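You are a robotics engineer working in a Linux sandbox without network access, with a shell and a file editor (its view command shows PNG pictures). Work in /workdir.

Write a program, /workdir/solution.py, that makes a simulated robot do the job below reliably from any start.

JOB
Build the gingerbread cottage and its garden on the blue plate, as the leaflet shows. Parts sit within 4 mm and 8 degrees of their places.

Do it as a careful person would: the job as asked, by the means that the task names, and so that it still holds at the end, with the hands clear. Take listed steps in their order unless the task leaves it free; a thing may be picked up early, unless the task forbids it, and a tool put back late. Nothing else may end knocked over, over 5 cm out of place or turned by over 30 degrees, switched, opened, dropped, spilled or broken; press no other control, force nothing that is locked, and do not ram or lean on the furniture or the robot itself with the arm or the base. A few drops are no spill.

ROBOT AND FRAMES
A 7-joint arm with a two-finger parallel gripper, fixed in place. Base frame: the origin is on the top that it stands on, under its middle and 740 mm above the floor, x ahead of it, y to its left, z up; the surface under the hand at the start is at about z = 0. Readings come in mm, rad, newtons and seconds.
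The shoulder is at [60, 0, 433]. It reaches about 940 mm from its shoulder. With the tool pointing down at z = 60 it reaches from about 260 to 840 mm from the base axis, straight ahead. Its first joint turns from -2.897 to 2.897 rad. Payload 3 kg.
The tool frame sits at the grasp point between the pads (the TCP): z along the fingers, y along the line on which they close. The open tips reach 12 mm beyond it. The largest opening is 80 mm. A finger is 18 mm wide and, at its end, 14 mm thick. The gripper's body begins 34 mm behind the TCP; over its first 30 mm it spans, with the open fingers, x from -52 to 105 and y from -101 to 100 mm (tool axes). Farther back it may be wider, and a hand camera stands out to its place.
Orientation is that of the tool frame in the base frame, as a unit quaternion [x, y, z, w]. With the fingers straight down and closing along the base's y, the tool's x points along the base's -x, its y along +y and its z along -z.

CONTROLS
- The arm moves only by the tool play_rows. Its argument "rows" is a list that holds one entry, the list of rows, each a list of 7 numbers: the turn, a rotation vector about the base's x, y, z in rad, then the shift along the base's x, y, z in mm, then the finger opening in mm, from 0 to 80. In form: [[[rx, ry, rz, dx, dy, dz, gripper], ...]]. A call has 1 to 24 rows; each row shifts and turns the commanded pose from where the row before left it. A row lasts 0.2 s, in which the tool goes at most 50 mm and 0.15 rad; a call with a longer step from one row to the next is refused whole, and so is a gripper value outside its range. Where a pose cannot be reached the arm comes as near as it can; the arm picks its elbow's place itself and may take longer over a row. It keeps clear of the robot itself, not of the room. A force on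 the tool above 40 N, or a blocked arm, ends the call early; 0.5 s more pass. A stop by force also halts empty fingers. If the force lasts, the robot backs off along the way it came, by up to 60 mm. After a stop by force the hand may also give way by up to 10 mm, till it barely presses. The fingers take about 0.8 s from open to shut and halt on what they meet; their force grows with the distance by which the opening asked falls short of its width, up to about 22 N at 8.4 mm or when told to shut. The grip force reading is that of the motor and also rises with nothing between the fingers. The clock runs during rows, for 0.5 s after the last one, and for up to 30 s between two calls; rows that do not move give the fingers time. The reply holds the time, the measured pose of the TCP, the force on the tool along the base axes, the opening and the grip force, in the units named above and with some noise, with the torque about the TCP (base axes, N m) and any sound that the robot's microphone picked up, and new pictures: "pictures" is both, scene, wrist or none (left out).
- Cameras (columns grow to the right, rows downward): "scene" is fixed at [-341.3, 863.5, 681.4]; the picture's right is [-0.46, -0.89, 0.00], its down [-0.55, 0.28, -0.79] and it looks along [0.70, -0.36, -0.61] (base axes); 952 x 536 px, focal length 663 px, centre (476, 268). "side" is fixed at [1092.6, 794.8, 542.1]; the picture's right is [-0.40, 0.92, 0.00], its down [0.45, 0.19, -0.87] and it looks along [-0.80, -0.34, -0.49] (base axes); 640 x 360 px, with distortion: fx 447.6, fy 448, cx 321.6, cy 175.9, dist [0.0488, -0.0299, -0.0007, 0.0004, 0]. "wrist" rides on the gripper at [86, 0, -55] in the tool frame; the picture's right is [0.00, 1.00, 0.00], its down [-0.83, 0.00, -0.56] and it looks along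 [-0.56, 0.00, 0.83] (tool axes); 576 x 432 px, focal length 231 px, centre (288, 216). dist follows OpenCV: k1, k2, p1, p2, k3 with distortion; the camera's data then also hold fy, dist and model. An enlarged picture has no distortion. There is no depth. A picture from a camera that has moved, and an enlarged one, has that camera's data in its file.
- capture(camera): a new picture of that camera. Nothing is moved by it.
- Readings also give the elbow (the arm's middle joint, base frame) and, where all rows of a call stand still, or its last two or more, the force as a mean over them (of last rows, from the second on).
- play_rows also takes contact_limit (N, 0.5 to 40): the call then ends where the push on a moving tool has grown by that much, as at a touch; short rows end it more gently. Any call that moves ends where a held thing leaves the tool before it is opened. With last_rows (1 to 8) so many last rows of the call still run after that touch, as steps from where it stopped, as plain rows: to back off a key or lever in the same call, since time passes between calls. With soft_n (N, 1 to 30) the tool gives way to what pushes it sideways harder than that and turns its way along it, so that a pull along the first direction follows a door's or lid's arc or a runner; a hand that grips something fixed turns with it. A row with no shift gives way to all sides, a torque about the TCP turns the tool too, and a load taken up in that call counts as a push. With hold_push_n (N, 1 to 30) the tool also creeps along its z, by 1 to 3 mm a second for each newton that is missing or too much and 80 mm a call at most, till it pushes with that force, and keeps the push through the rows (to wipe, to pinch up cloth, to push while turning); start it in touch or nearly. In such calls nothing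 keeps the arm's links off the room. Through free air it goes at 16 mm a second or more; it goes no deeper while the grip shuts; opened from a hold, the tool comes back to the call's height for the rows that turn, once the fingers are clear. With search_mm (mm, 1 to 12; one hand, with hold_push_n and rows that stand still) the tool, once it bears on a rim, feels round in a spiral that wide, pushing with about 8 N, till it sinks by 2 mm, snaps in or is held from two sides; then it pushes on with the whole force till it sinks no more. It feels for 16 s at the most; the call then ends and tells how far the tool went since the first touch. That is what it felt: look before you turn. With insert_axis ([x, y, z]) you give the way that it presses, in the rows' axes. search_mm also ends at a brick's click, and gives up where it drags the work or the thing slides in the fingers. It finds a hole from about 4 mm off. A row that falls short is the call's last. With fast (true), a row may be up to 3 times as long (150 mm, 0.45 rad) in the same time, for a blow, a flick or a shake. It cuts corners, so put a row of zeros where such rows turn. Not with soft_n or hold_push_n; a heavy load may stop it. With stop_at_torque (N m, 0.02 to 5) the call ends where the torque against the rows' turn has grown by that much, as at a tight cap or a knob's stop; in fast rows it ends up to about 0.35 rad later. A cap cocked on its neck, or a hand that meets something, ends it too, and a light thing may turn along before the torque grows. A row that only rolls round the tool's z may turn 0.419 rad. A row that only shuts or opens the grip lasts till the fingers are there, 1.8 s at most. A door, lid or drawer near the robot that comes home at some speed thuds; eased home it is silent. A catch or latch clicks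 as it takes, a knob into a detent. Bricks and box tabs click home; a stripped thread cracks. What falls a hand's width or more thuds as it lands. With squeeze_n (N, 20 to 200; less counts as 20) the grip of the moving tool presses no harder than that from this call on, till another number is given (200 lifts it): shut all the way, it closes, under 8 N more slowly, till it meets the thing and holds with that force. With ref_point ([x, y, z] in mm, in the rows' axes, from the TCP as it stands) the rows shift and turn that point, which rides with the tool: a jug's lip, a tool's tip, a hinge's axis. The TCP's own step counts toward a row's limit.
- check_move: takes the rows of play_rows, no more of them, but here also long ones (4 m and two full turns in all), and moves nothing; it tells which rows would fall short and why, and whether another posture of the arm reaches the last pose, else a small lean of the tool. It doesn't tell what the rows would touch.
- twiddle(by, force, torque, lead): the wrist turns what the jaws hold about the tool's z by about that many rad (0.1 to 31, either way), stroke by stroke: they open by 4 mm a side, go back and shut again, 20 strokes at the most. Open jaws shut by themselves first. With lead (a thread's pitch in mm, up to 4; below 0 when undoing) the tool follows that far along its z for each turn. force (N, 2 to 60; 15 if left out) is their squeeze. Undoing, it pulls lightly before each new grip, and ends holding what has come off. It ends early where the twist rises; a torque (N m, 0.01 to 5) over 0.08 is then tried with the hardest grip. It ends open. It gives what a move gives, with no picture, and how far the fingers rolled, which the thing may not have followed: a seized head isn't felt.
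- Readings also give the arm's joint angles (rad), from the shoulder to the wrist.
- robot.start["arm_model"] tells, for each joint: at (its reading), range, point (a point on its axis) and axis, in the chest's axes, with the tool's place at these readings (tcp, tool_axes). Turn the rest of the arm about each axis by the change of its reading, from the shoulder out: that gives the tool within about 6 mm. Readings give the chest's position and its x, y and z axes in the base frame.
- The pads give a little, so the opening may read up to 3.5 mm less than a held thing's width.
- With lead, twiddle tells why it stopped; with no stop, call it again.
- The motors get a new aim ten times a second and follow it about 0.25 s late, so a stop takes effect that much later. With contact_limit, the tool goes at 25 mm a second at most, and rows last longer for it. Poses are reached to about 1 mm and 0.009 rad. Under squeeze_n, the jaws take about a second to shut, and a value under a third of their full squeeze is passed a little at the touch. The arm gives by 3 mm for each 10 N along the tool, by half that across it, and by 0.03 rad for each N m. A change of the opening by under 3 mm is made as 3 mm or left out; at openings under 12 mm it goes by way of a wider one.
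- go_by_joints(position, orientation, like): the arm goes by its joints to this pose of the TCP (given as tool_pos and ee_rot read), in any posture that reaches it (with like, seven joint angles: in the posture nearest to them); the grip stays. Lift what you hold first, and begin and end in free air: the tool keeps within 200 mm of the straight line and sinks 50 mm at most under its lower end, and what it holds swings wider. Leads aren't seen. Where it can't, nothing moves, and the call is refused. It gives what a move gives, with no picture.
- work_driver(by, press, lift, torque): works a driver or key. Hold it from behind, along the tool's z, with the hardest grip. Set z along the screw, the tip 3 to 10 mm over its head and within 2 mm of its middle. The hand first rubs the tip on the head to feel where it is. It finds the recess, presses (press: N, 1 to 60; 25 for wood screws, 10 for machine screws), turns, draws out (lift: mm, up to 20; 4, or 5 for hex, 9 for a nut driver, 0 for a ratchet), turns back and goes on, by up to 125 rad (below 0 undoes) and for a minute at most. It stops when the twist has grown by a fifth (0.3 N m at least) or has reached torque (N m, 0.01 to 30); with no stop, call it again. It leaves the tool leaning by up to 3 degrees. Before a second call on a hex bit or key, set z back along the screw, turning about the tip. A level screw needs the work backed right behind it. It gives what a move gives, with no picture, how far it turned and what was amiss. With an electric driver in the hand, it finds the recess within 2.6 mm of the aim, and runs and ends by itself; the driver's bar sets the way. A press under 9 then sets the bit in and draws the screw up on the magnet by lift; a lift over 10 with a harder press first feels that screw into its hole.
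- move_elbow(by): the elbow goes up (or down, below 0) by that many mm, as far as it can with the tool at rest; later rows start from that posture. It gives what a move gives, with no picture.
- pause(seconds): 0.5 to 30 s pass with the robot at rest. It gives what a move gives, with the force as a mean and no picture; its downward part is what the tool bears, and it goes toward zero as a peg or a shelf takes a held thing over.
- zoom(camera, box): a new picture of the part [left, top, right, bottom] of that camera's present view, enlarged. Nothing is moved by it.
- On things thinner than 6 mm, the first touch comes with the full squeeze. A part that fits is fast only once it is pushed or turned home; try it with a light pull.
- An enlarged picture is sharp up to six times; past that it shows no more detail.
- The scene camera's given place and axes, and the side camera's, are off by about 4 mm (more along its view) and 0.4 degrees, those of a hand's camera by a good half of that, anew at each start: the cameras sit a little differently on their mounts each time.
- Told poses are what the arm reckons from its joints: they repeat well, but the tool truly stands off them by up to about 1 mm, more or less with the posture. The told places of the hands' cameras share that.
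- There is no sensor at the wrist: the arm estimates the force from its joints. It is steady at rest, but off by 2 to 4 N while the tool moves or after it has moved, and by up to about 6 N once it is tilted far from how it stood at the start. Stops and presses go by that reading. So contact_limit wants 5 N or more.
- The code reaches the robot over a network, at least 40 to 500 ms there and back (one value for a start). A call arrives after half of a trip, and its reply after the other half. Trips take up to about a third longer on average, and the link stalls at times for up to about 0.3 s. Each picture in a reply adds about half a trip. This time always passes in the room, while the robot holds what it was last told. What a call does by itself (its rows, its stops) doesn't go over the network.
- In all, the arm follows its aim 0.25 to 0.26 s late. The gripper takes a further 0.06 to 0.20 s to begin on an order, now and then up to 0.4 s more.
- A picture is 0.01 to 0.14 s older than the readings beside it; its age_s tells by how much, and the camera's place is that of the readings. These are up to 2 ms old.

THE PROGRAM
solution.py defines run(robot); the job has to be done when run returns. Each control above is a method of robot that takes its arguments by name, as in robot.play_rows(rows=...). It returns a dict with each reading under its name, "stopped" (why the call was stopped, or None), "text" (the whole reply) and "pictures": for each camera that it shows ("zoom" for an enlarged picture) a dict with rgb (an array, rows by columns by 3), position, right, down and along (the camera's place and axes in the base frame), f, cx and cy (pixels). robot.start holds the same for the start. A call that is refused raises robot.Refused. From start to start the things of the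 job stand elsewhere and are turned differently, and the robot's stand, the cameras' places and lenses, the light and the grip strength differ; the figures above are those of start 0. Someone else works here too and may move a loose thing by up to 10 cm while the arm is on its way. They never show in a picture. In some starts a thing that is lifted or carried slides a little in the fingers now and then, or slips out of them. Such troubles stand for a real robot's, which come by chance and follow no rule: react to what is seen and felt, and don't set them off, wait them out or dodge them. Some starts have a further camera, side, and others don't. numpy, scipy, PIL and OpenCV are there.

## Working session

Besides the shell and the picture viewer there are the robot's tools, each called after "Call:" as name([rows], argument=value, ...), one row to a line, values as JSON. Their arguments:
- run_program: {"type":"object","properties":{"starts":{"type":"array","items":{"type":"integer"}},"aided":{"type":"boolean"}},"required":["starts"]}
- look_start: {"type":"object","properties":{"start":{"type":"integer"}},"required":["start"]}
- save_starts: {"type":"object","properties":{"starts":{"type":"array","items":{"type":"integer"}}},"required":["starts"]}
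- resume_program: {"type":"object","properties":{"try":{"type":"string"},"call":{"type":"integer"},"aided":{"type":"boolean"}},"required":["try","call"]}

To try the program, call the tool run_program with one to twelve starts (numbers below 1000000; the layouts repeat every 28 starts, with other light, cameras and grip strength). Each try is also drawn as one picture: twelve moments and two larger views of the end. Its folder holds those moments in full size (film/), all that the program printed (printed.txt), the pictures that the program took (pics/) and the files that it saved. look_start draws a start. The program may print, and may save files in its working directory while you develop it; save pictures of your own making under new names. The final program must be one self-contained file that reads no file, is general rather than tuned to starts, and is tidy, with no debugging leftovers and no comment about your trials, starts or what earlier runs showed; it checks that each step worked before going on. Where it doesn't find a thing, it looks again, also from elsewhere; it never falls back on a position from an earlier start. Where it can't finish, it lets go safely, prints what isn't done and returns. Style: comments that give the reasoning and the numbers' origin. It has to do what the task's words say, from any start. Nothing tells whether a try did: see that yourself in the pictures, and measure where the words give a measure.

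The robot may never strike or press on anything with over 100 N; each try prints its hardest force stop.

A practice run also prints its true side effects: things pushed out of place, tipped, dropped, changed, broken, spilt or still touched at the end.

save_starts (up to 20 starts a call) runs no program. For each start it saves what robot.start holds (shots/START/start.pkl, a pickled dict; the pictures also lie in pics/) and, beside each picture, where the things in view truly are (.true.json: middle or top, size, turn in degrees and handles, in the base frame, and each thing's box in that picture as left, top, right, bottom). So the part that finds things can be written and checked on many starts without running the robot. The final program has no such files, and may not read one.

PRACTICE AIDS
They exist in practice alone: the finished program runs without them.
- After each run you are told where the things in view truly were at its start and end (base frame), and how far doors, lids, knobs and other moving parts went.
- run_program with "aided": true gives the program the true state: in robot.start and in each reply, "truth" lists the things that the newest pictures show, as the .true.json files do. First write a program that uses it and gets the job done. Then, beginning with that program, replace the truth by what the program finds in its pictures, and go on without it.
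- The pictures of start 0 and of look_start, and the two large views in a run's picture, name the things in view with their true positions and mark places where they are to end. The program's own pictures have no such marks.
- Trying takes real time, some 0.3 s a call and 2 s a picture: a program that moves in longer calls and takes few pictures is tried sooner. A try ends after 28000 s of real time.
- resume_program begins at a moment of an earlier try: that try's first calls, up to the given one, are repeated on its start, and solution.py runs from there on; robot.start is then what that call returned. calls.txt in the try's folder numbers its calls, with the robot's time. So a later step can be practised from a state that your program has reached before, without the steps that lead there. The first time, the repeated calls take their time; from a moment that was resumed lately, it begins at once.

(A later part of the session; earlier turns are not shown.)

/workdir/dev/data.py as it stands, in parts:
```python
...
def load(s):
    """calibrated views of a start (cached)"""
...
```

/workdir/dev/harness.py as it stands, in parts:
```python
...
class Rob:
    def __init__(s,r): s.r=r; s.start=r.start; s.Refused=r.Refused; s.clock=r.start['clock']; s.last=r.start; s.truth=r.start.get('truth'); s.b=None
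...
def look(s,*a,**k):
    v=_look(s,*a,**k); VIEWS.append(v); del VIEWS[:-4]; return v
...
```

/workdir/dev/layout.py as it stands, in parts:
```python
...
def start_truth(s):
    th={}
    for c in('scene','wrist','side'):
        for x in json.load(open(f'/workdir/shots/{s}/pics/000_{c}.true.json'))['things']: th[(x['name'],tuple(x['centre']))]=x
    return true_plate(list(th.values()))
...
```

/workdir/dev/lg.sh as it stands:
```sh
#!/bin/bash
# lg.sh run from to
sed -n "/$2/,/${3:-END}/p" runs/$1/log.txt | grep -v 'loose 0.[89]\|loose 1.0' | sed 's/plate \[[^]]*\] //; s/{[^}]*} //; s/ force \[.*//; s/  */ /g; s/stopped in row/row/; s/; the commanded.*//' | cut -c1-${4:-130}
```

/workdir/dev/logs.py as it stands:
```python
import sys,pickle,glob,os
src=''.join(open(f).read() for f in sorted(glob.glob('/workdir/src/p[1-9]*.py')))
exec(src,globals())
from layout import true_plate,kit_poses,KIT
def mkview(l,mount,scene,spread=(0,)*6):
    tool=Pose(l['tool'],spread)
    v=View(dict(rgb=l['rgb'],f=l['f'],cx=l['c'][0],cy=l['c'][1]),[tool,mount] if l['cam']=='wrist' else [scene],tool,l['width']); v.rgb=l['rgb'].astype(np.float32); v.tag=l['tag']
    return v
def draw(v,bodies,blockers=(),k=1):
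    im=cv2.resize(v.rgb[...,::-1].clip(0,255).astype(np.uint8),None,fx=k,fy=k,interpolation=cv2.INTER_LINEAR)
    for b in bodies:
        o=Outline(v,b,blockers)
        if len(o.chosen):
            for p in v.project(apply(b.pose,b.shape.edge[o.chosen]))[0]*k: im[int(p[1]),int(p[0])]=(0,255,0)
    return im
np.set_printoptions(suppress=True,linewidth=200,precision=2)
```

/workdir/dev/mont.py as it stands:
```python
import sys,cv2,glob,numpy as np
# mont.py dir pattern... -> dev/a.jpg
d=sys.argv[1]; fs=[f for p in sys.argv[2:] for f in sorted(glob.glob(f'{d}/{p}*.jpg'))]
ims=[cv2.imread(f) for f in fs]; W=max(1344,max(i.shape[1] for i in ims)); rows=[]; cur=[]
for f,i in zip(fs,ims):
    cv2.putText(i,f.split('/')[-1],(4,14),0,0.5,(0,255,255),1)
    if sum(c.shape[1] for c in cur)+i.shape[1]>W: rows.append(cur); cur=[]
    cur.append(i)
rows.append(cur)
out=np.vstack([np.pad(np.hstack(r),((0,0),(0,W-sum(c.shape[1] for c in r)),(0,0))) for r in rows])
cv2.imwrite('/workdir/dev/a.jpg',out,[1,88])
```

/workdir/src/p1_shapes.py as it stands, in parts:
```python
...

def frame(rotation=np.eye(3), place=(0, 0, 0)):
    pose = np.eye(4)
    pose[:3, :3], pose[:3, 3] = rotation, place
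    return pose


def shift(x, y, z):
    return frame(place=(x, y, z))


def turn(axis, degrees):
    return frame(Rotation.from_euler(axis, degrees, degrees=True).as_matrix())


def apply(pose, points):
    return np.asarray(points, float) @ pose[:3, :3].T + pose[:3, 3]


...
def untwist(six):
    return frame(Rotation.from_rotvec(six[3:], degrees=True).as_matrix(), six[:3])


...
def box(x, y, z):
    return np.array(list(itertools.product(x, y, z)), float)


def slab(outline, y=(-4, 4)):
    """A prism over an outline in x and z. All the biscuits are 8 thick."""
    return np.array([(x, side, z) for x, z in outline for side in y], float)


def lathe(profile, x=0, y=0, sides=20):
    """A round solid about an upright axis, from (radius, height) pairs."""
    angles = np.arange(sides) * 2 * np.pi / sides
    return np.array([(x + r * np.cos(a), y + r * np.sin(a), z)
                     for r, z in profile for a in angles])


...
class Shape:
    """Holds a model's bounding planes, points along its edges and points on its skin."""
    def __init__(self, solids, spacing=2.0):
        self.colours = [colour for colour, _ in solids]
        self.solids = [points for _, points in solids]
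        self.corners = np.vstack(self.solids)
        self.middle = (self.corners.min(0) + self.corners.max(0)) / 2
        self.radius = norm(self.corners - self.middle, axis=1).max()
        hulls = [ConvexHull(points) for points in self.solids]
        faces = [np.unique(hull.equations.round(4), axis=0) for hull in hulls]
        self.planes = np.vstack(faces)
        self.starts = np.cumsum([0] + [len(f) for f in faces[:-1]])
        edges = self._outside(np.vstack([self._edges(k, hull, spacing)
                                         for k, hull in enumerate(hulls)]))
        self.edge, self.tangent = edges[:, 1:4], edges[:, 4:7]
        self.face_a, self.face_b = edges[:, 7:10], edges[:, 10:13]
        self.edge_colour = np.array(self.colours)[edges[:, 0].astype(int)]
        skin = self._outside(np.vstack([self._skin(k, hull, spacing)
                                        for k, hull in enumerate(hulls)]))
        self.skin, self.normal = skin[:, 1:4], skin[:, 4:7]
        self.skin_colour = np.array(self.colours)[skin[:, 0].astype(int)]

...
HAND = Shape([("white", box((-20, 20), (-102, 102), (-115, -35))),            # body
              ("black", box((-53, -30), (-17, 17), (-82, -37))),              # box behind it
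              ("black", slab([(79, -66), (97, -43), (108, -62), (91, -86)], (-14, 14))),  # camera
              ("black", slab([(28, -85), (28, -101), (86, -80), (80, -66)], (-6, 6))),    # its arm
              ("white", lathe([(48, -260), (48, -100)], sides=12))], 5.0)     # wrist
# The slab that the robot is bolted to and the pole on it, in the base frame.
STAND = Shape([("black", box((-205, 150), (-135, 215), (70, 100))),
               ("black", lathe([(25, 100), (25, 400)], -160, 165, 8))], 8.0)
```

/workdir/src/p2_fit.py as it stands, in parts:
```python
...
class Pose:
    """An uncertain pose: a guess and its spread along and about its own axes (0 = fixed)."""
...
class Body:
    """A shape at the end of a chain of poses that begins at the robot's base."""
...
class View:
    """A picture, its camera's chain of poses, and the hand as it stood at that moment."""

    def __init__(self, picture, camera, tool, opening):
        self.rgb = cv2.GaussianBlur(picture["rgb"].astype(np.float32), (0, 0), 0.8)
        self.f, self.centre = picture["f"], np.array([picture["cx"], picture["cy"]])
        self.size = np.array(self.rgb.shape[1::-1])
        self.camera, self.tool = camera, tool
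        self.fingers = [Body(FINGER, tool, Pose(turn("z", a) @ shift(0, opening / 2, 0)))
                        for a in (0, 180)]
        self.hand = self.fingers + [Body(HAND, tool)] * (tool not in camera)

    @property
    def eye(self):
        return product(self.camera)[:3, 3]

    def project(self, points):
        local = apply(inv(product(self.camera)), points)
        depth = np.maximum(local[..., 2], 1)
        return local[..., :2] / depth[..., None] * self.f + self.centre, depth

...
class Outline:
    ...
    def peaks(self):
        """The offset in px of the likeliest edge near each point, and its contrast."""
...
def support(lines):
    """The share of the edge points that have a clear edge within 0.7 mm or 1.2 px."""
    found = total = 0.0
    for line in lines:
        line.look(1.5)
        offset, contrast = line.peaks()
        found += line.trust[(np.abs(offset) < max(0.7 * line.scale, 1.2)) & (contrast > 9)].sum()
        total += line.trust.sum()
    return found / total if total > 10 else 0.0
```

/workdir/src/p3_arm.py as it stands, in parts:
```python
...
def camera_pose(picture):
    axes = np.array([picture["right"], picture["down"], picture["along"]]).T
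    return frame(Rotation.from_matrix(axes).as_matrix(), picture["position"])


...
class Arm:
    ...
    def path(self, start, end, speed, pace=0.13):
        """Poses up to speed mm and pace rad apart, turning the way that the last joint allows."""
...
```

```bash
cd /workdir && dev/lg.sh 029_start3 'STEP 0' 'STEP 12' 150 | head -150
```

```text
 52 66 STEP 0 gable real 123
 61 109 grip 0 -> 6.9 24.4
 66 115 held [0.87 0.74] part [-0.35 0.24 0.23 0.45 -0.23 0.26]
 69 118 held [0.92 0.82] part [ 0.16 0.34 0.12 0.56 -0.43 0.02]
 70 122 move err [-0.15 0.15 2.36] [-0.17 -0.21 0.18] w 6.9 23.9
 72 124 grip 16 -> 15.9 0.0
 75 126 built [0.93 0.91] part [ 0.41 -0.21 0.54 0.13 -0.29 -0.25]
 75 126 STEP 1 gable real 177
 86 144 grip 0 -> 7.1 22.5
 91 150 held [0.88 0.83] part [-0.17 -0.15 -0.1 -0.2 -0.13 0.1 ]
 94 154 held [0.87 0.89] part [-0.39 -0.03 -0.02 -0.42 0.21 0.01]
 95 157 move err [0.04 0.37 2.02] [-0.02 0.25 0.14] w 7.1 22.0
 97 160 grip 16 -> 16.1 0.1
100 162 built [0.92 0.94] part [ 0.54 -0.22 0.37 0.44 -0.12 -0.35]
100 162 STEP 2 wall real 219
111 180 grip 0 -> 6.7 22.3
112 181 STOP play_rows row 3: the held thing left the tool [1.4, 0.2, 0.7]
117 189 held [0.88 0.26] part [-0.42 -0.01 0.25 -0.02 -0.58 0.07]
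123 197 held [0.94 0.45] part [-0.71 0.12 5.25 -0.58 -3.06 0.45]
124 200 move err [-0.49 -0.08 0.37] [ 0.12 -0.09 -0.07] w 0.0 23.2
125 201 grip 16 -> 16.1 0.1
128 203 built [0.93 0.49] part [-0.25 -0.17 -0.48 -0.65 0.35 -1.26]
128 203 STEP 3 wall real 252
138 219 grip 0 -> 6.4 22.6
143 226 held [0.88 0.64] part [ 0.53 -0.1 -0.04 -0.09 -1.6 -0.63]
149 235 held [0.89 0.75] part [ 0.35 -0.08 1.62 -0.61 -2.24 -0.8 ]
150 238 STOP play_rows row 8: touch [-0.4, 0.7, 0.7]
150 238 move err [ 0.53 -0.55 6.02] [-0.49 0. 0.1 ] w 6.2 22.1
150 238 TROUBLE it did not go in [304.9 433.5 84.4]
161 250 held [0.88 0.64] part [-0.17 -0.14 -0.06 -0.79 -4.64 -0.71]
167 258 held [0.89 0.7 ] part [-0.3 -0.12 1.77 -0.96 -4.11 -0.96]
168 262 STOP play_rows row 8: touch [1.8, 1.2, 1.1]
168 262 move err [ 0.55 -0.42 5.25] [ 0.16 -0.09 -0.12] w 6.2 21.9
169 264 grip 16 -> 16.3 0.1
172 266 built [0.93 0.81] part [ 1.06 0.83 0.12 0.8 -0.22 -1.01]
172 266 STEP 4 roof panel real 324
182 282 grip 0 -> 6.7 22.4
187 289 held [0.93 0.79] part [-3.43 -0.13 3.96 -0.07 -3.12 0.42]
190 292 held [0.9 0.76] part [-4.28 -0.04 5.12 -0.49 -3.86 0.29]
191 295 move err [-0.67 -0.67 -0.31] [ 0.33 -0.25 -0.01] w 6.7 22.4
192 297 grip 24 -> 23.7 0.3
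195 299 built [0.94 0.75] part [-3.11 1.2 -2.87 0.36 -0.22 0.19]
195 299 STEP 5 roof panel real 359
205 315 grip 0 -> 6.9 23.1
210 322 held [0.9 0.82] part [ 0.39 0.13 1.6 0.21 -0.32 -0.21]
213 326 held [0.93 0.85] part [ 0.8 0.02 1.81 0.31 -0.01 -0.45]
214 329 move err [ 1.28 -0.08 1.21] [ 0.13 0.21 -0.07] w 6.9 22.5
216 331 grip 24 -> 23.9 0.4
219 333 built [0.92 0.95] part [ 0.2 -0.53 0.22 0.53 0.09 -0.15]
219 333 STEP 6 ridge real 394
231 350 pinch 3 17.9 14.0 11.7/2.6
236 358 held [0.9 0.85] part [-0.07 -0.06 0.14 0.32 -0.14 0.09]
239 360 held [0.88 0.87] part [ 0.09 -0.07 -0.22 0.23 0.68 0. ]
240 364 move err [-0.74 0.17 0.11] [ 0.27 -0.08 -0.04] w 11.7 2.9
242 364 held [0.89 0.88] part [ 0.12 -0.04 -0.13 0.26 1.1 0.02]
243 366 grip 18 -> 17.7 0.0
246 368 built [0.9 0.91] part [-0.51 -0.21 0.28 1.42 -0.05 0.12]
246 368 STEP 7 gumdrop real 428
257 384 pinch 3 22.8 18.9 17.0/3.6
262 390 held [0.9 0.99] part [-0.84 -0.02 0.69 0.05 0.14 -0.01]
265 392 held [0.9 0.96] part [-0.7 -0.03 0.58 0.06 -0.4 -0.03]
266 395 move err [ 0.11 -0.22 0.56] [ 0.19 -0.14 -0.22] w 17.0 3.2
268 395 held [0.92 0.96] part [-0.75 -0.05 0.61 0.1 -1.3 -0.04]
269 398 grip 25.1 -> 25.1 0.0
272 400 built [0.88 1. ] part [ 0.31 0.39 0.02 -1. -0.33 0. ]
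272 400 STEP 8 gumdrop real 464
283 415 pinch 3 23.0 19.1 17.5/4.2
288 421 held [0.92 0.99] part [-0.84 -0.09 0.4 0.07 0.28 0.01]
291 423 held [0.91 0.98] part [-0.88 -0.11 0.41 0.07 0.46 0.02]
292 426 move err [ 0.77 -0.02 0.34] [ 0.25 -0.33 0.12] w 17.5 4.1
294 426 held [0.92 0.98] part [-0.78 -0.1 0.34 0.04 1.07 0.02]
295 428 grip 25.1 -> 25.3 0.1
298 430 built [0.91 1. ] part [-0.18 0.83 -0.06 -1.03 -0.18 -0. ]
298 430 STEP 9 gumdrop real 502
309 445 pinch 3 23.5 19.3 17.0/2.3
314 451 held [0.93 0.98] part [-0.46 -0.04 1.01 -0.02 0.59 -0. ]
317 453 held [0.93 0.98] part [-0.4 -0.05 0.97 -0.02 0.7 -0. ]
318 456 move err [-0.21 -0.32 -0.04] [-0.01 0.06 0.09] w 17.0 1.8
320 456 held [0.93 1. ] part [-0.59 -0.08 0.93 0.01 0.96 0. ]
321 459 grip 25.1 -> 25.1 0.0
324 461 built [0.94 1. ] part [-0.32 -0.31 0.25 -1.2 -0.32 0. ]
324 461 STEP 10 chimney real 538
335 477 pinch 3 25.1 22.1 19.6/1.8
340 485 held [0.84 0.63] part [-0.39 -0.05 0. 0.15 0.56 0.04]
343 488 held [0.84 0.77] part [-0.77 0.01 1.21 0.2 1.13 -0.01]
344 492 move err [-0.01 0.09 1.13] [ 0.06 0.01 -0.16] w 19.8 2.0
346 492 held [0.86 0.73] part [-1.16 -0. 1.17 0.17 1.14 0.04]
347 494 grip 31.45 -> 31.5 0.0
350 496 built [0.85 0.78] part [-0.13 -0.41 -0.03 -0.3 0.13 -0.6 ]
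350 496 STEP 11 door real 581
371 524 pinch 12 29.9 37.0 32.9 29.9 36.1 32.0 29.9/3.1
376 530 held [0.7 0.88] part [-0.92 0.01 0.48 -0.03 -0.33 -0.03]
380 535 held [0.37 0.46] part [-0.04 -0.01 0.17 -0.05 -0.91 -0. ]
381 538 move err [0.37 0.25 0.05] [ 0.44 0.16 -0.01] w 29.9 2.8
383 538 held [0.34 0.67] part [ 0.61 -0.02 -0.44 -0.04 -1. -0.01]
384 541 grip 38 -> 38.0 0.2
387 543 built [0.58 0.94] part [-0.2 -0.11 -0.03 0.09 -0. -1.75]
387 543 STEP 12 tree real 629
```

```bash
cd /workdir && for r in 028_start1 028_start6 029_start4 029_start5; do echo == $r; grep -B5 -A3 'left the tool\|TROUBLE' runs/$r/log.txt | grep -v 'loose 0.[89]\|loose 1.0' | sed 's/plate \[[^]]*\] //; s/{[^}]*} //; s/ force \[.*//; s/  */ /g; s/stopped in row/row/' | cut -c1-110 | head -42; done
```

```text
== 028_start1
 86 126 grip 0 -> 7.2 18.7
 91 131 held [0.92 0.9 ] part [-1.37 -0.08 1.01 -0.24 -0.16 -0.14]
 94 134 held [0.93 0.94] part [-1.13 -0.08 1.48 -0.14 0.15 -0.19]
 95 136 STOP play_rows row 5: touch [-0.1, -0.7, -0.8]
 95 136 move err [ 0.84 0.87 12.83] [-0.04 0.28 -0.04] w 7.2 18.3
 95 136 TROUBLE it did not go in
102 142 held [0.92 0.92] part [-2.01 -0.09 1.45 -0.46 -0.15 -0.21]
105 145 held [0.93 0.9 ] part [-1.15 -0.1 1.6 -0.36 0.17 -0.17]
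106 148 move err [ 0.21 -0.26 1.35] [0.1 0.33 0.1 ] w 7.2 18.7
--
164 221 STEP 4 roof panel real 254
174 235 grip 0 -> 6.8 20.4
176 238 STOP play_rows row 5: the held thing left the tool [-0.3, 0.4, -1.8]
176 238 move err [ 1.3 -0.2 -12.59] [ 0. -0.11 0. ] w 0.0 0.1
176 238 FAILED row 5: the held thing left the tool; the commanded pose is now the measured one
178 238 END real 269
== 028_start6
 62 100 grip 0 -> 7.0 25.5
 67 105 held [0.88 0.76] part [-0.21 0.19 -0.56 0.99 -0.29 0.48]
 68 107 STOP play_rows row 4: the held thing left the tool [-0.8, 0.3, 0.5]
 68 107 TEXT ['heard: thud']
 68 107 move err [-0.51 0.73 82.48] [ 0.64 -0.23 0.18] w 0.0 0.0
 68 107 FAILED row 4: the held thing left the tool; the commanded pose is now the measured one
 70 107 END real 118
== 029_start4
 85 143 grip 0 -> 7.3 18.9
 90 148 held [0.88 0.8 ] part [ 0.62 -0.04 -0.83 -0.49 -0.24 0.12]
 93 152 held [0.92 0.87] part [ 0.62 0.07 -0.78 -0.34 -0.21 0.29]
 94 156 STOP play_rows row 5: touch [1.1, -0.1, 2.3]
 94 156 move err [ 0.37 1.29 14.04] [-0.01 0.26 0.3 ] w 7.3 18.0
 94 156 TROUBLE it did not go in [315.3 486. 118. ]
101 162 held [0.88 0.81] part [ 0.79 -0.02 -1.01 -0.52 -0.37 0.19]
104 166 held [0.91 0.88] part [ 0.48 0.1 -0.86 -0.3 -0.35 0.22]
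106 171 move err [-0.02 0.27 2.16] [ 0.02 -0.1 -0.01] w 7.3 18.7
--
301 442 held [0.88 0.98] part [-1.2 -0.16 -0.03 0.12 1.01 -0.03]
302 445 grip 25.1 -> 25.1 0.0
305 447 built [0.93 1. ] part [ 0.14 0.48 0.09 -0.88 0.04 -0. ]
305 447 STEP 9 gumdrop real 529
309 453 loose 0.00 [0. 0. 0. 0.]
309 453 TROUBLE it is not where it was [148.07 595.75 83.63]
322 469 find gumdrop 1 [[90.0, 599.0, 9.0]]
322 469 seek 12 -> 13
--
521 756 grip 0 -> 10.4 16.7
526 764 held [0.75 0.66] part [ 0.36 -0.02 -0.21 0.07 0.52 -0.02]
529 768 held [0.82 0.77] part [ 1.09 0.05 -0.2 -0.1 -0.99 0.04]
530 772 STOP play_rows row 6: touch [1.2, 0.9, 0.3]
530 772 move err [ 0.63 1.2 11.37] [ 0.12 -0.62 -0.07] w 10.5 17.0
530 772 TROUBLE it did not go in [347.5 550.4 62.6]
537 778 held [0.79 0.8 ] part [ 2.12 0.01 -1.35 -0.01 -2.37 0.02]
540 782 held [0.82 0.86] part [ 1.05 0.06 -0.59 -0.1 -2.02 0.05]
541 786 move err [0.33 0.53 1.22] [-0.18 -0.07 0.17] w 10.5 17.1
== 029_start5
 61 100 grip 0 -> 7.5 21.0
 66 105 held [0.89 0.39] part [-3.56 0.11 -1.3 0.04 -7.85 0.25]
 67 109 STOP play_rows row 9: the force on the tool passed its limit at 40 N (the readings are from after the 
 67 109 TEXT ['stops so far: 1, the hardest at 40 N']
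 67 109 move err [-0.46 1. 6.81] [0.1 0.15 0.1 ] w 7.3 21.0
 67 109 TROUBLE row 9: the force on the tool passed its limit at [276.9 405.6 129.9]
 70 112 TEXT ['stops so far: 1, the hardest at 40 N']
 71 113 TEXT ['stops so far: 1, the hardest at 40 N']
 72 114 TEXT ['stops so far: 1, the hardest at 40 N']
 73 115 TEXT ['stops so far: 1, the hardest at 40 N']
 75 115 held [0.87 0.4 ] part [ -5.74 0.17 1.53 0.34 -13.17 -0.11]
 76 118 STOP play_rows row 9: the force on the tool passed its limit at 40 N (the readings are from after the 
 76 118 TEXT ['stops so far: 2, the hardest at 40 N']
 76 118 move err [0.64 0.74 6.05] [ 0.09 -0.24 0.08] w 7.3 20.9
 76 118 TROUBLE row 9: the force on the tool passed its limit at [280.1 405. 132.5]
 79 122 TEXT ['stops so far: 2, the hardest at 40 N']
 80 123 TEXT ['stops so far: 2, the hardest at 40 N']
 81 124 TEXT ['stops so far: 2, the hardest at 40 N']
 83 124 held [0.88 0.48] part [ -6.34 0.22 2.62 0.68 -16.56 -0.35]
 84 127 TEXT ['stops so far: 2, the hardest at 40 N']
 84 127 move err [2.2 1.3 5.15] [-0.09 0.2 -0.1 ] w 7.3 21.4
 84 127 TROUBLE the arm did not reach its pose [281.4 405.8 133.3]
 87 130 TEXT ['stops so far: 2, the hardest at 40 N']
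 87 130 move err [-1.8 -1.63 -5.93] [-0.43 -0.33 0.04] w 7.3 20.7
 88 131 TEXT ['stops so far: 2, the hardest at 40 N']
 89 132 TEXT ['stops so far: 2, the hardest at 40 N']
 91 132 held [0.87 0.5 ] part [ -2.68 0.23 -0.2 1.18 -22.14 -0.18]
 92 135 TEXT ['stops so far: 2, the hardest at 40 N']
 92 135 move err [0.38 1.87 5.53] [0.14 0.3 0.24] w 7.3 20.5
 92 135 TROUBLE the arm did not reach its pose [277. 405.9 130.2]
 95 139 TEXT ['stops so far: 2, the hardest at 40 N']
 95 139 move err [-1.18 -1.63 -5.75] [ 0.28 -0.07 -0.01] w 7.3 21.3
 96 140 TEXT ['stops so far: 2, the hardest at 40 N']
 97 140 TEXT ['stops so far: 2, the hardest at 40 N']
 99 140 held [0.87 0.45] part [ -2.5 0.3 -0.76 1.28 -22.28 -0.23]
100 144 TEXT ['stops so far: 2, the hardest at 40 N']
100 144 move err [0.02 0.94 5.45] [ 0.19 0.25 -0.02] w 7.3 20.7
100 144 TROUBLE the arm did not reach its pose [277.1 405.5 129.9]
103 147 TEXT ['stops so far: 2, the hardest at 40 N']
103 147 move err [-0.49 -1.66 -5.06] [-0.4 -0.04 -0.15] w 7.3 20.9
103 147 FAILED gave up
```

```bash
cd /workdir && ls shots | head -40 | tr '\n' ' '; python3 - <<'E'
import json,glob,pickle
for f in sorted(glob.glob('shots/0/pics/*.true.json'))[:3]:
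    d=json.load(open(f)); 
    t=d if isinstance(d,list) else d.get('things',d)
    print(f,len(t)); 
    for x in t[:2]: print(x)
    print([x.get('name') for x in t])
s=pickle.load(open('shots/0/start.pkl','rb'))
print(s.keys()); print(s['arm_model'])
E
cat dev/layout.py; cat dev/plan.txt | head -30
```

```text
0 1 10 11 12 13 14 15 16 17 18 19 2 20 21 22 23 24 25 26 27 3 4 5 6 7 8 9 shots/0/pics/000_scene.true.json 16
{'name': 'cottage plate', 'centre': [317.0, 453.0, 28.0], 'size': [270.0, 226.0, 40.0], 'yaw': -180.0, 'tilt': 0, 'foot_top_z': [8.0, 48.0], 'box': [413, 241, 626, 390]}
{'name': 'gingerbread gable', 'centre': [552.0, 409.0, 67.0], 'size': [144.0, 8.0, 108.0], 'yaw': -180.0, 'tilt': 0, 'foot_top_z': [13.0, 121.0], 'box': [452, 168, 492, 238]}
['cottage plate', 'gingerbread gable', 'gingerbread gable', 'gingerbread wall', 'gingerbread wall', 'gingerbread roof panel', 'gingerbread roof panel', 'wafer ridge', 'orange gumdrop', 'orange gumdrop', 'orange gumdrop', 'biscuit door', 'biscuit tree', 'biscuit tree', 'fudge chimney', 'peppermint post']
shots/0/pics/000_side.true.json 16
{'name': 'cottage plate', 'centre': [317.0, 453.0, 28.0], 'size': [270.0, 226.0, 40.0], 'yaw': -180.0, 'tilt': 0, 'foot_top_z': [8.0, 48.0], 'box': [255, 161, 384, 245]}
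{'name': 'gingerbread gable', 'centre': [552.0, 409.0, 67.0], 'size': [144.0, 8.0, 108.0], 'yaw': -180.0, 'tilt': 0, 'foot_top_z': [13.0, 121.0], 'box': [218, 202, 265, 271]}
['cottage plate', 'gingerbread gable', 'gingerbread gable', 'gingerbread wall', 'gingerbread wall', 'gingerbread roof panel', 'gingerbread roof panel', 'wafer ridge', 'orange gumdrop', 'orange gumdrop', 'orange gumdrop', 'biscuit door', 'biscuit tree', 'biscuit tree', 'fudge chimney', 'peppermint post']
shots/0/pics/000_wrist.true.json 16
{'name': 'cottage plate', 'centre': [317.0, 453.0, 28.0], 'size': [270.0, 226.0, 40.0], 'yaw': -180.0, 'tilt': 0, 'foot_top_z': [8.0, 48.0], 'box': [268, 74, 428, 229]}
{'name': 'gingerbread gable', 'centre': [552.0, 409.0, 67.0], 'size': [144.0, 8.0, 108.0], 'yaw': -180.0, 'tilt': 0, 'foot_top_z': [13.0, 121.0], 'box': [302, 246, 311, 308]}
['cottage plate', 'gingerbread gable', 'gingerbread gable', 'gingerbread wall', 'gingerbread wall', 'gingerbread roof panel', 'gingerbread roof panel', 'wafer ridge', 'orange gumdrop', 'orange gumdrop', 'orange gumdrop', 'biscuit door', 'biscuit tree', 'biscuit tree', 'fudge chimney', 'peppermint post']
dict_keys(['stopped', 'text', 'clock', 'tool_pos', 'ee_rot', 'wrist_force', 'ft_torque', 'width', 'grasp_force', 'joint angles', 'elbow', 'chest position', 'chest axes', 'pictures', 'arm_model'])
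{'at': [1.07024, -0.25883, 0.02548, 2.62794, 0.01222, 0.77231, 1.08839], 'range': [[-2.86234, 2.86234], [-1.72788, 1.72788], [-2.86234, 2.86234], [0.10472, 3.03687], [-2.86234, 2.86234], [-0.57596, 3.12414], [-3.64774, 2.07694]], 'point': [[60.0, 0.0, 0.0], [60.0, 0.0, 0.0], [21.2, -70.9, 305.5], [57.6, 0.0, 326.6], [208.7, 290.1, 109.1], [208.7, 290.1, 109.1], [249.5, 368.1, 2.2]], 'axis': [[0.0, 0.0, 1.0], [-0.8773, 0.4799, 0.0], [-0.1228, -0.2245, 0.9667], [-0.8889, 0.4581, -0.0065], [0.3238, 0.6182, -0.7163], [-0.8849, 0.4658, 0.0019], [-0.0017, 0.001, -1.0]], 'slides': [False, False, False, False, False, False, False], 'tcp': [249.3, 368.2, -97.8], 'tool_axes': [[-1.0, 0.002, 0.0017], [0.002, 1.0, 0.001], [-0.0017, 0.001, -1.0]]}
import sys; sys.path.insert(0,'/workdir/src')
from p1_shapes import *
import json,pickle
KIT=[('gable',-235,45,13),('gable',-235,95,13),('wall',-235,-5,13),('wall',-235,-55,13),('roof panel',235,45,13),('roof panel',235,95,13),('ridge',0,-160,8),
 ('gumdrop',170,-135,8),('gumdrop',225,-135,8),('gumdrop',280,-135,8),('chimney',360,85,8),('door',235,-55,13),('tree',201,-5,13),('tree',269,-5,13),
 ('post',-340,-135,8),('post',-285,-135,8),('post',-230,-135,8),('post',-175,-135,8),('stem',360,-25,8),('cap',-360,-25,8)]
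def true_plate(things):
    by=lambda n:[np.array(t['centre'][:2]) for t in things if n in t['name']]
    src=[];dst=[]
    for n,k in[('plate',[(0,0)]),('gable',[(-235,70)]),('wall',[(-235,-30)]),('panel',[(235,70)]),('ridge',[(0,-160)]),('gumdrop',[(225,-135)]),('chimney',[(360,85)]),('door',[(235,-55)]),('tree',[(235,-5)]),('post',[(-340,-135)])]:
        src+=k; dst.append(np.mean(by(n),0))
    src=np.array(src,float);dst=np.array(dst); a=(src-src.mean(0))@[1,1j]; b=(dst-dst.mean(0))@[1,1j]
    yaw=np.degrees(np.angle((b*a.conj()).sum())); T=turn('z',yaw); T[:2,3]=dst.mean(0)-T[:2,:2]@src.mean(0); T[2,3]=16
    return T
def start_truth(s):
    th={}
    for c in('scene','wrist','side'):
        for x in json.load(open(f'/workdir/shots/{s}/pics/000_{c}.true.json'))['things']: th[(x['name'],tuple(x['centre']))]=x
    return true_plate(list(th.values()))
def kit_poses(P): return [(k,P@shift(x,y,z-16)) for k,x,y,z in KIT]
start 0
gable      lean    0 pick yaw    0 [535.  99.] gap 8.0 | place yaw    0 [401.  78.] gap 8.0  n=12 0.0s
gable      lean    0 pick yaw    0 [565.  95.] gap 8.0 | place yaw    0 [472.  73.] gap 8.0  n=12 0.0s
wall       lean    0 pick yaw -180 [604. -88.] gap 8.0 | place yaw -180 [467. -10.] gap 3.5  n=2 0.0s
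wall       lean    0 pick yaw -180 [638. -91.] gap 8.0 | place yaw -180 [425. -19.] gap 3.5  n=2 0.0s
roof panel lean    0 pick yaw    0 [313.  49.] gap 8.0 | place yaw    0 [409. -37.] gap 8.0  n=10 0.0s
roof panel lean    0 pick yaw    0 [357.  48.] gap 8.0 | place yaw -180 [486.  -6.] gap 4.4  n=4 0.0s
ridge      lean    0 pick yaw    0 [608.  68.] gap 8.0 | place yaw -180 [428. -14.] gap 1.1  n=2 0.0s
gumdrop    lean    0 pick yaw  -40 [540.   3.] gap 7.9 | place yaw -180 [397. -12.] gap 7.0  n=713 0.1s
gumdrop    lean    0 pick yaw  -60 [541. -12.] gap 8.0 | place yaw -180 [427. -14.] gap 7.0  n=484 0.1s
gumdrop    lean    0 pick yaw  -70 [546. -17.] gap 8.0 | place yaw -180 [458. -16.] gap 7.0  n=546 0.1s
chimney    lean    0 pick yaw    0 [314.  29.] gap 8.0 | place yaw  -90 [354. -13.] gap 7.0  n=11 0.0s
door       lean   46 pick yaw  -90 [626. -43.] gap 8.0 | place yaw  -90 [657. -22.] gap 2.5  n=3 0.1s
tree       lean   20 pick yaw    0 [409.  29.] gap 8.0 | place yaw    0 [364.  49.] gap 8.0  n=6 0.0s
tree       lean    0 pick yaw    0 [403.  52.] gap 8.0 | place yaw    0 [482.  86.] gap 6.6  n=6 0.0s
post       lean  -15 pick yaw  -70 [655.  20.] gap 8.0 | place yaw   10 [612.  92.] gap 7.2  n=353 0.5s
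post       lean   45 pick yaw   10 [645.  61.] gap 8.0 | place yaw  -60 [660.   1.] gap 6.7  n=182 0.5s
post       lean   45 pick yaw   20 [668.  77.] gap 8.0 | place yaw  -30 [583.  16.] gap 6.6  n=146 0.5s
post       lean   45 pick yaw   20 [699.  82.] gap 8.0 | place yaw    0 [513.  30.] gap 8.0  n=105 0.5s
stem       lean   35 pick yaw    0 [492.  11.] gap 8.0 | place yaw  -30 [515.  13.] gap 2.4  n=272 0.4s
cap        lean   35 pick yaw    0 [667.  74.] gap 8.0 | place yaw  -10 [472.  28.] gap 8.0  n=220 0.7s
start 1
gable      lean    0 pick yaw    0 [506.  98.] gap 8.0 | place yaw    0 [379.  75.] gap 8.0  n=12 0.0s
gable      lean    0 pick yaw    0 [536.  94.] gap 8.0 | place yaw    0 [452.  70.] gap 8.0  n=12 0.0s
wall       lean    0 pick yaw -180 [576. -89.] gap 8.0 | place yaw -180 [444. -13.] gap 3.5  n=2 0.0s
wall       lean    0 pick yaw -180 [611. -92.] gap 8.0 | place yaw -180 [406. -22.] gap 3.5  n=2 0.0s
roof panel lean    0 pick yaw    0 [306.  43.] gap 8.0 | place yaw    0 [391. -40.] gap 8.0  n=10 0.0s
roof panel lean    0 pick yaw    0 [350.  44.] gap 8.0 | place yaw -180 [461.  -7.] gap 4.4  n=4 0.0s
ridge      lean    0 pick yaw    0 [590.  65.] gap 8.0 | place yaw -180 [407. -17.] gap 1.1  n=2 0.0s
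gumdrop    lean    0 pick yaw  -60 [533. -15.] gap 8.0 | place yaw -180 [374. -15.] gap 7.0  n=736 0.1s
```

```bash
cd /workdir && python3 dev/mont.py runs/029_start3 'v187*' 'v190*' 'v195*' && ls runs/029_start3/v1[4-9]*
```

```text
runs/029_start3/v143_held_wall.jpg
runs/029_start3/v149_held_wall.jpg
runs/029_start3/v152_trouble.jpg
runs/029_start3/v161_held_wall.jpg
runs/029_start3/v167_held_wall.jpg
runs/029_start3/v172_built_wall.jpg
runs/029_start3/v177_loose_roofpanel.jpg
runs/029_start3/v179_loose_roofpanel.jpg
runs/029_start3/v181_loose_roofpanel.jpg
runs/029_start3/v187_held_roofpanel.jpg
runs/029_start3/v190_held_roofpanel.jpg
runs/029_start3/v195_built_roofpanel.jpg
```

View /workdir/dev/a.jpg

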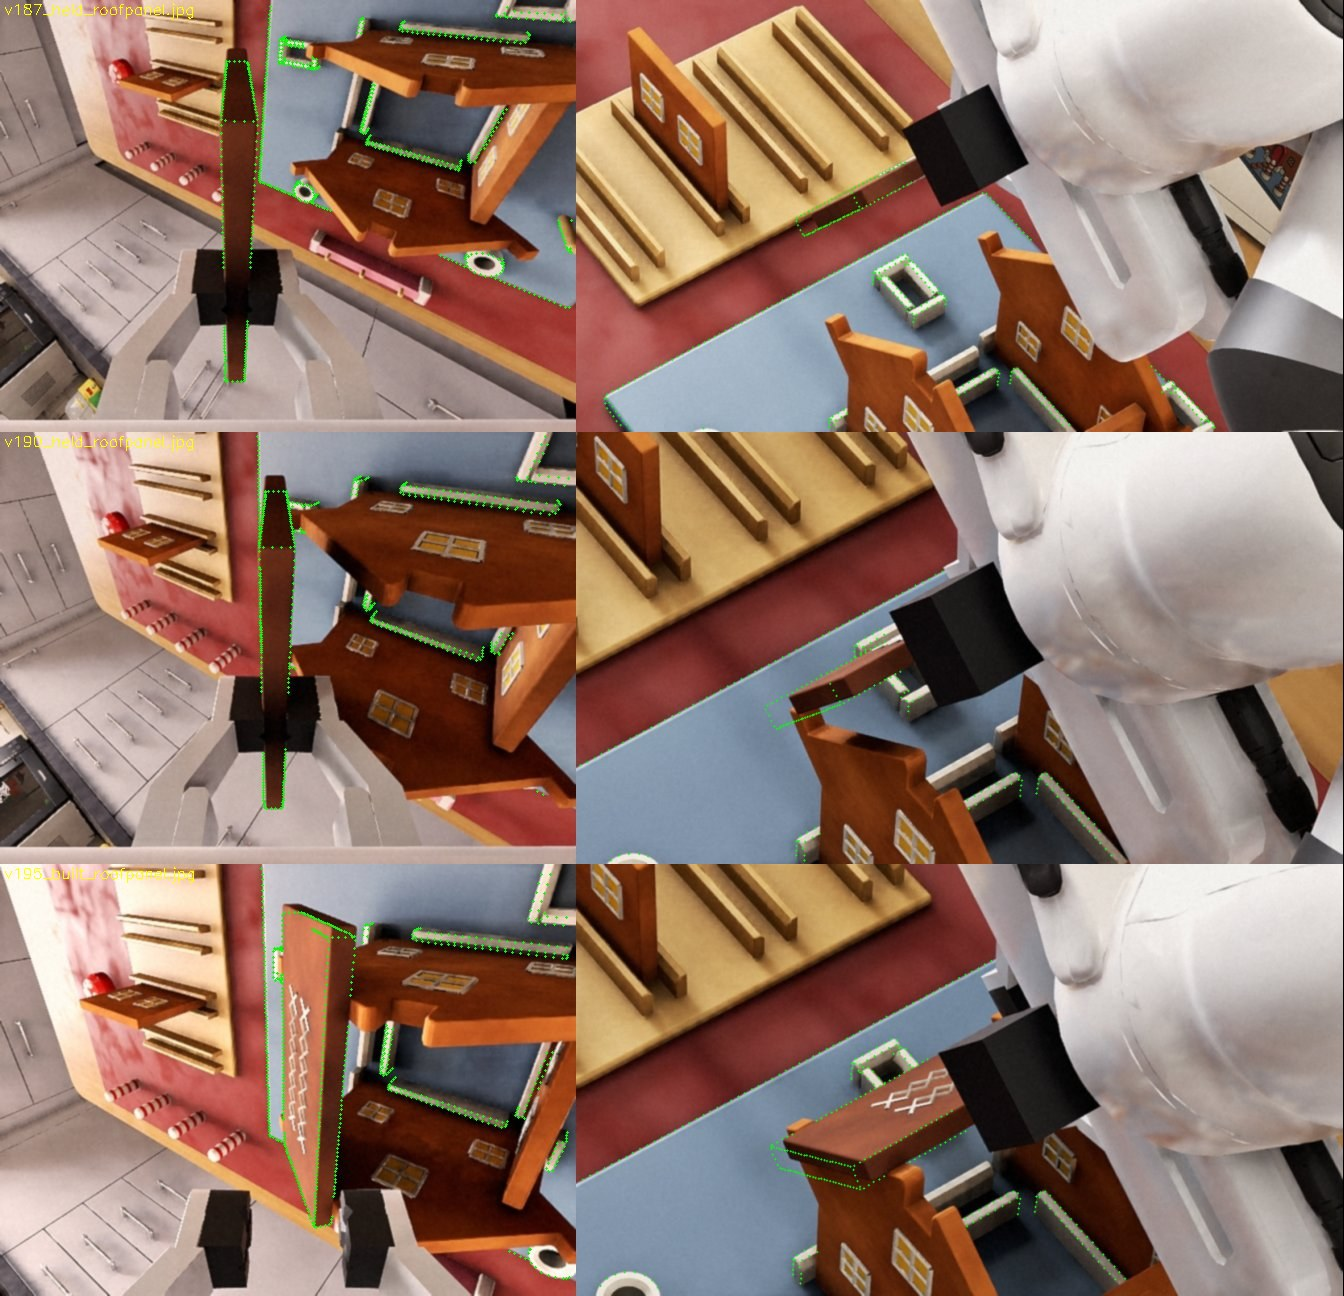

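```bash
cd /workdir && dev/lg.sh 029_start3 'STEP 19' 'END' 170 | head -24; grep -i 'grip\|width' runs/030_start3/printed.txt | head -3 | cut -c1-200; ls runs/030_start3; tail -5 runs/029_start3/calls.txt | cut -c1-200; python3 - <<'E'
import json,sys,numpy as np
sys.path.insert(0,'dev'); 
from layout import *
for s,cam,px in[(0,'scene',[(653,265),(717,228)])]:
    c=json.load(open(f'shots/{s}/pics/000_{cam}.json')); print(list(c.keys()))
    P=start_truth(s)
    for u,v in px:
        d=np.array(c['right'])*(u-c['cx'])/c['f']+np.array(c['down'])*(v-c['cy'])/c['f']+np.array(c['along']); p=np.array(c['position']); print(apply(inv(P),p-d*p[2]/d[2]))
E
```

```text
605 842 STEP 19 cap real 967
611 854 move err [ 1.11 3.11 18.16] [ 0.11 -2.46 -0.13] w 49.5 0.1
611 854 TROUBLE the arm did not reach its pose [694. 472.8 62.4]
614 856 move err [ 0.99 -1.45 -7.17] [0.11 1.02 0.07] w 49.5 0.0
615 860 move err [ -2.2 -3.4 -10.3] [-0.34 1.64 -0.15] w 49.5 0.0
621 867 move err [ 3.43 3.21 15.15] [ 0.39 -1.7 -0.06] w 49.5 0.0
621 867 TROUBLE the arm did not reach its pose [695.9 472.9 59.8]
624 870 move err [-0.9 -2.16 -7.23] [-0.1 0.58 0.06] w 49.5 0.0
625 873 move err [-2.7 -1.3 -7.9] [-0.6 1.25 -0.34] w 49.5 0.1
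637 887 pinch 3 41.4 37.5 35.0/1.9
642 894 held [0.85 0.86] part [-0. 0.04 0.84 -0.04 0.21 0.01]
645 897 held [0.89 0.88] part [ 0.31 0.04 0.61 -0.03 0.11 0.03]
646 900 move err [ 0.41 -0.18 0.73] [ 0.01 0.03 -0.08] w 35.0 2.2
648 900 held [0.87 0.94] part [ 0.88 0.01 -0.12 -0.01 -0.29 0.06]
649 903 grip 43.1 -> 43.0 0.2
652 905 built [0.92 0.99] part [ 0.01 0.35 1.25 0.09 -0.45 0. ]
653 908 END real 1031
calls.txt
film
film.png
log.txt
pics
printed.txt
solution.py
649 902.8 s play_rows
650 904.8 s play_rows
651 905.1 s zoom
652 905.6 s zoom
653 907.7 s play_rows
['position', 'right', 'down', 'along', 'f', 'cx', 'cy', 'age_s']
[  6.76138534 259.85119491 -16.        ]
[-27.36012526 434.37396821 -16.        ]
```

```bash
cd /workdir && python3 - <<'E'
import cv2,numpy as np
ims=[cv2.resize(cv2.imread(f'shots/{s}/pics/000_{c}.png'),(672,378),interpolation=cv2.INTER_AREA) for s in(6,25) for c in('scene','side')]
cv2.imwrite('dev/a.jpg',np.vstack([np.hstack(ims[:2]),np.hstack(ims[2:])]))
E
```

```text
(no output)
```

View /workdir/dev/a.jpg

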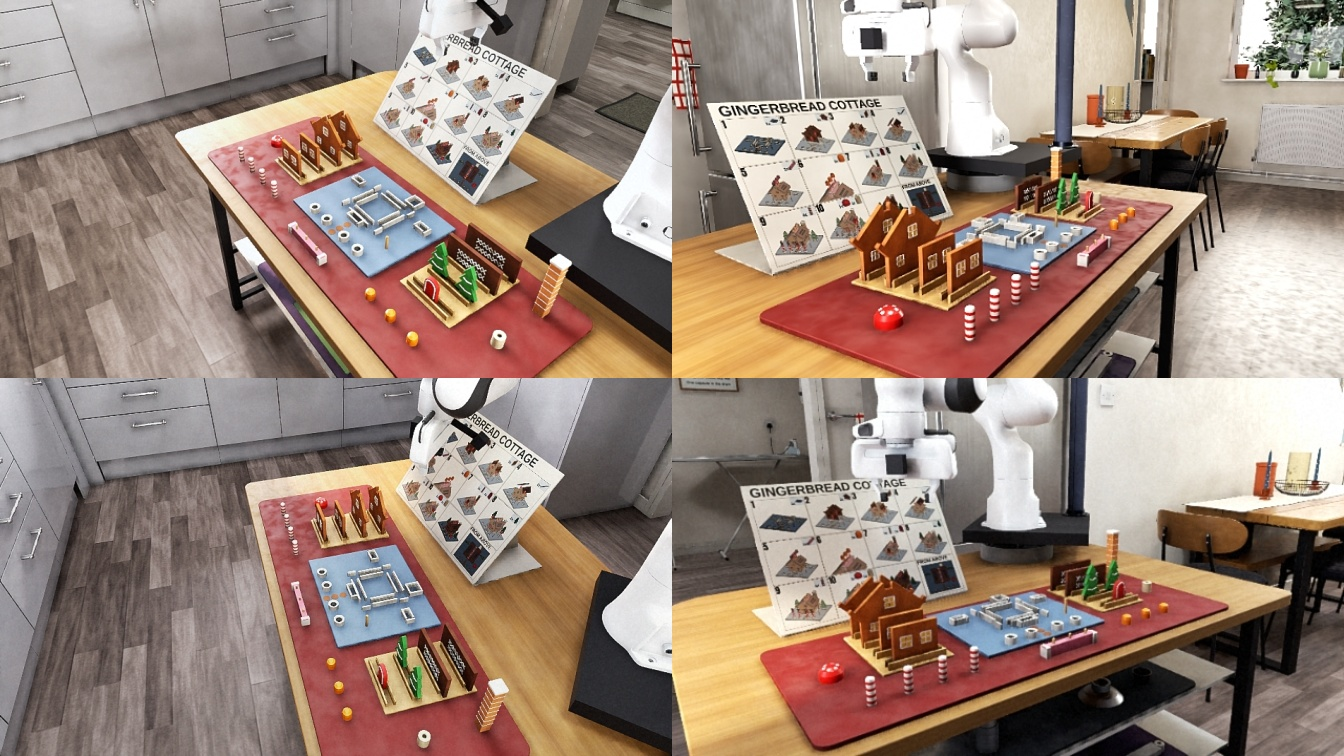

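```bash
cd /workdir && mkdir -p old && cp -r src old/src_v1 && cp dev/harness.py old/harness_v1.py && python3 - <<'E'
import re
def sub(f,a,b):
    s=open(f).read(); assert s.count(a)==1,(f,a,s.count(a)); open(f,'w').write(s.replace(a,b))
f='src/p1_shapes.py'
sub(f,'''def frame(rotation=np.eye(3), place=(0, 0, 0)):
    pose = np.eye(4)
    pose[:3, :3], pose[:3, 3] = rotation, place
    return pose
''','''def frame(rotation=np.eye(3), place=(0, 0, 0)):
    """One pose, or an array of them for an array of rotations."""
    pose = np.tile(np.eye(4), (*rotation.shape[:-2], 1, 1))
    pose[..., :3, :3], pose[..., :3, 3] = rotation, place
    return pose
''')
sub(f,'''    return frame(Rotation.from_rotvec(six[3:], degrees=True).as_matrix(), six[:3])
''','''    return frame(Rotation.from_rotvec(six[..., 3:], degrees=True).as_matrix(), six[..., :3])


def at_height(pose, z):
    return shift(0, 0, z - pose[2, 3]) @ pose
''')
sub(f,'''        self.edge_colour = np.array(self.colours)[edges[:, 0].astype(int)]
''','''        self.direction = (np.abs(self.tangent) > 0.5) @ (1, 2, 4)  # alike for like directions
''')
sub(f,'''# The slab that the robot is bolted to and the pole on it, in the base frame.
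''','''# The upper arm or the forearm, from its first joint, with room for its bends.
LIMB_RADIUS = 75
LIMB = Shape([("white", lathe([(45, -60), (LIMB_RADIUS, -30), (LIMB_RADIUS, 390), (45, 440)],
                              sides=8))], 30.0)
# The room that is left to the leaflet on its easel behind the mat, in the plate's frame.
LEAFLET = Shape([("white", apply(shift(-190, 220, -16) @ turn("z", 101),
                                 slab([(-5, 0), (180, 0), (180, 290), (120, 290)], (-215, 215))))],
                8.0)
# The slab that the robot is bolted to and the pole on it, in the base frame.
''')
f='src/p2_fit.py'
sub(f,'''    def __init__(self, picture, camera, tool, opening):
''','''    def __init__(self, picture, camera, tool, opening, limbs=()):
''')
sub(f,'''        self.hand = self.fingers + [Body(HAND, tool)] * (tool not in camera)
''','''        self.hand = self.fingers + [Body(HAND, tool), *limbs] * (tool not in camera)
''')
sub(f,'''    """The share of the edge points that have a clear edge within 0.7 mm or 1.2 px."""
    found = total = 0.0
    for line in lines:
        line.look(1.5)
        offset, contrast = line.peaks()
        found += line.trust[(np.abs(offset) < max(0.7 * line.scale, 1.2)) & (contrast > 9)].sum()
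        total += line.trust.sum()
    return found / total if total > 10 else 0.0
''','''    """The share of the edges that have a clear edge within 0.7 mm or 1.2 px; nan if few show.

    Long edges match however far a part has slid along them, so the short ones count more.
    """
    found = total = 0.0
    for line in lines:
        line.look(1.5)
        offset, contrast = line.peaks()
        direction = line.body.shape.direction[line.chosen]
        weight = line.trust / np.sqrt(np.bincount(direction, line.trust)[direction] + 2)
        found += weight[(np.abs(offset) < max(0.7 * line.scale, 1.2)) & (contrast > 9)].sum()
        total += weight.sum()
    return found / total if total > 4 else np.nan
''')
E
cat > dev/tleaf.py <<'E'
from logs import *
from layout import start_truth
import json
ims=[]
for s in(0,6,25,12):
  for c in('scene','side'):
    d=json.load(open(f'../shots/{s}/pics/000_{c}.json')); im=cv2.imread(f'../shots/{s}/pics/000_{c}.png'); d['rgb']=im; d.setdefault('f',d.get('fx'))
    v=View(d,[Pose(camera_pose(d))],Pose(np.eye(4)),80); P=start_truth(s)
    for p in v.project(apply(P,LEAFLET.edge))[0]: cv2.circle(im,(int(p[0]),int(p[1])),1,(0,255,0),-1)
    for p in v.project(apply(P,Shape([('w',box((-400,400),(-175,145),(-8,-7.9)))],8.).edge))[0]: cv2.circle(im,(int(p[0]),int(p[1])),1,(255,255,0),-1)
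    ims.append(cv2.resize(im,(560,315),interpolation=cv2.INTER_AREA))
cv2.imwrite('a.jpg',np.vstack([np.hstack(ims[i:i+2]) for i in(0,4)]))
E
cd dev && OMP_NUM_THREADS=1 python3 tleaf.py
```

```text
(no output)
```

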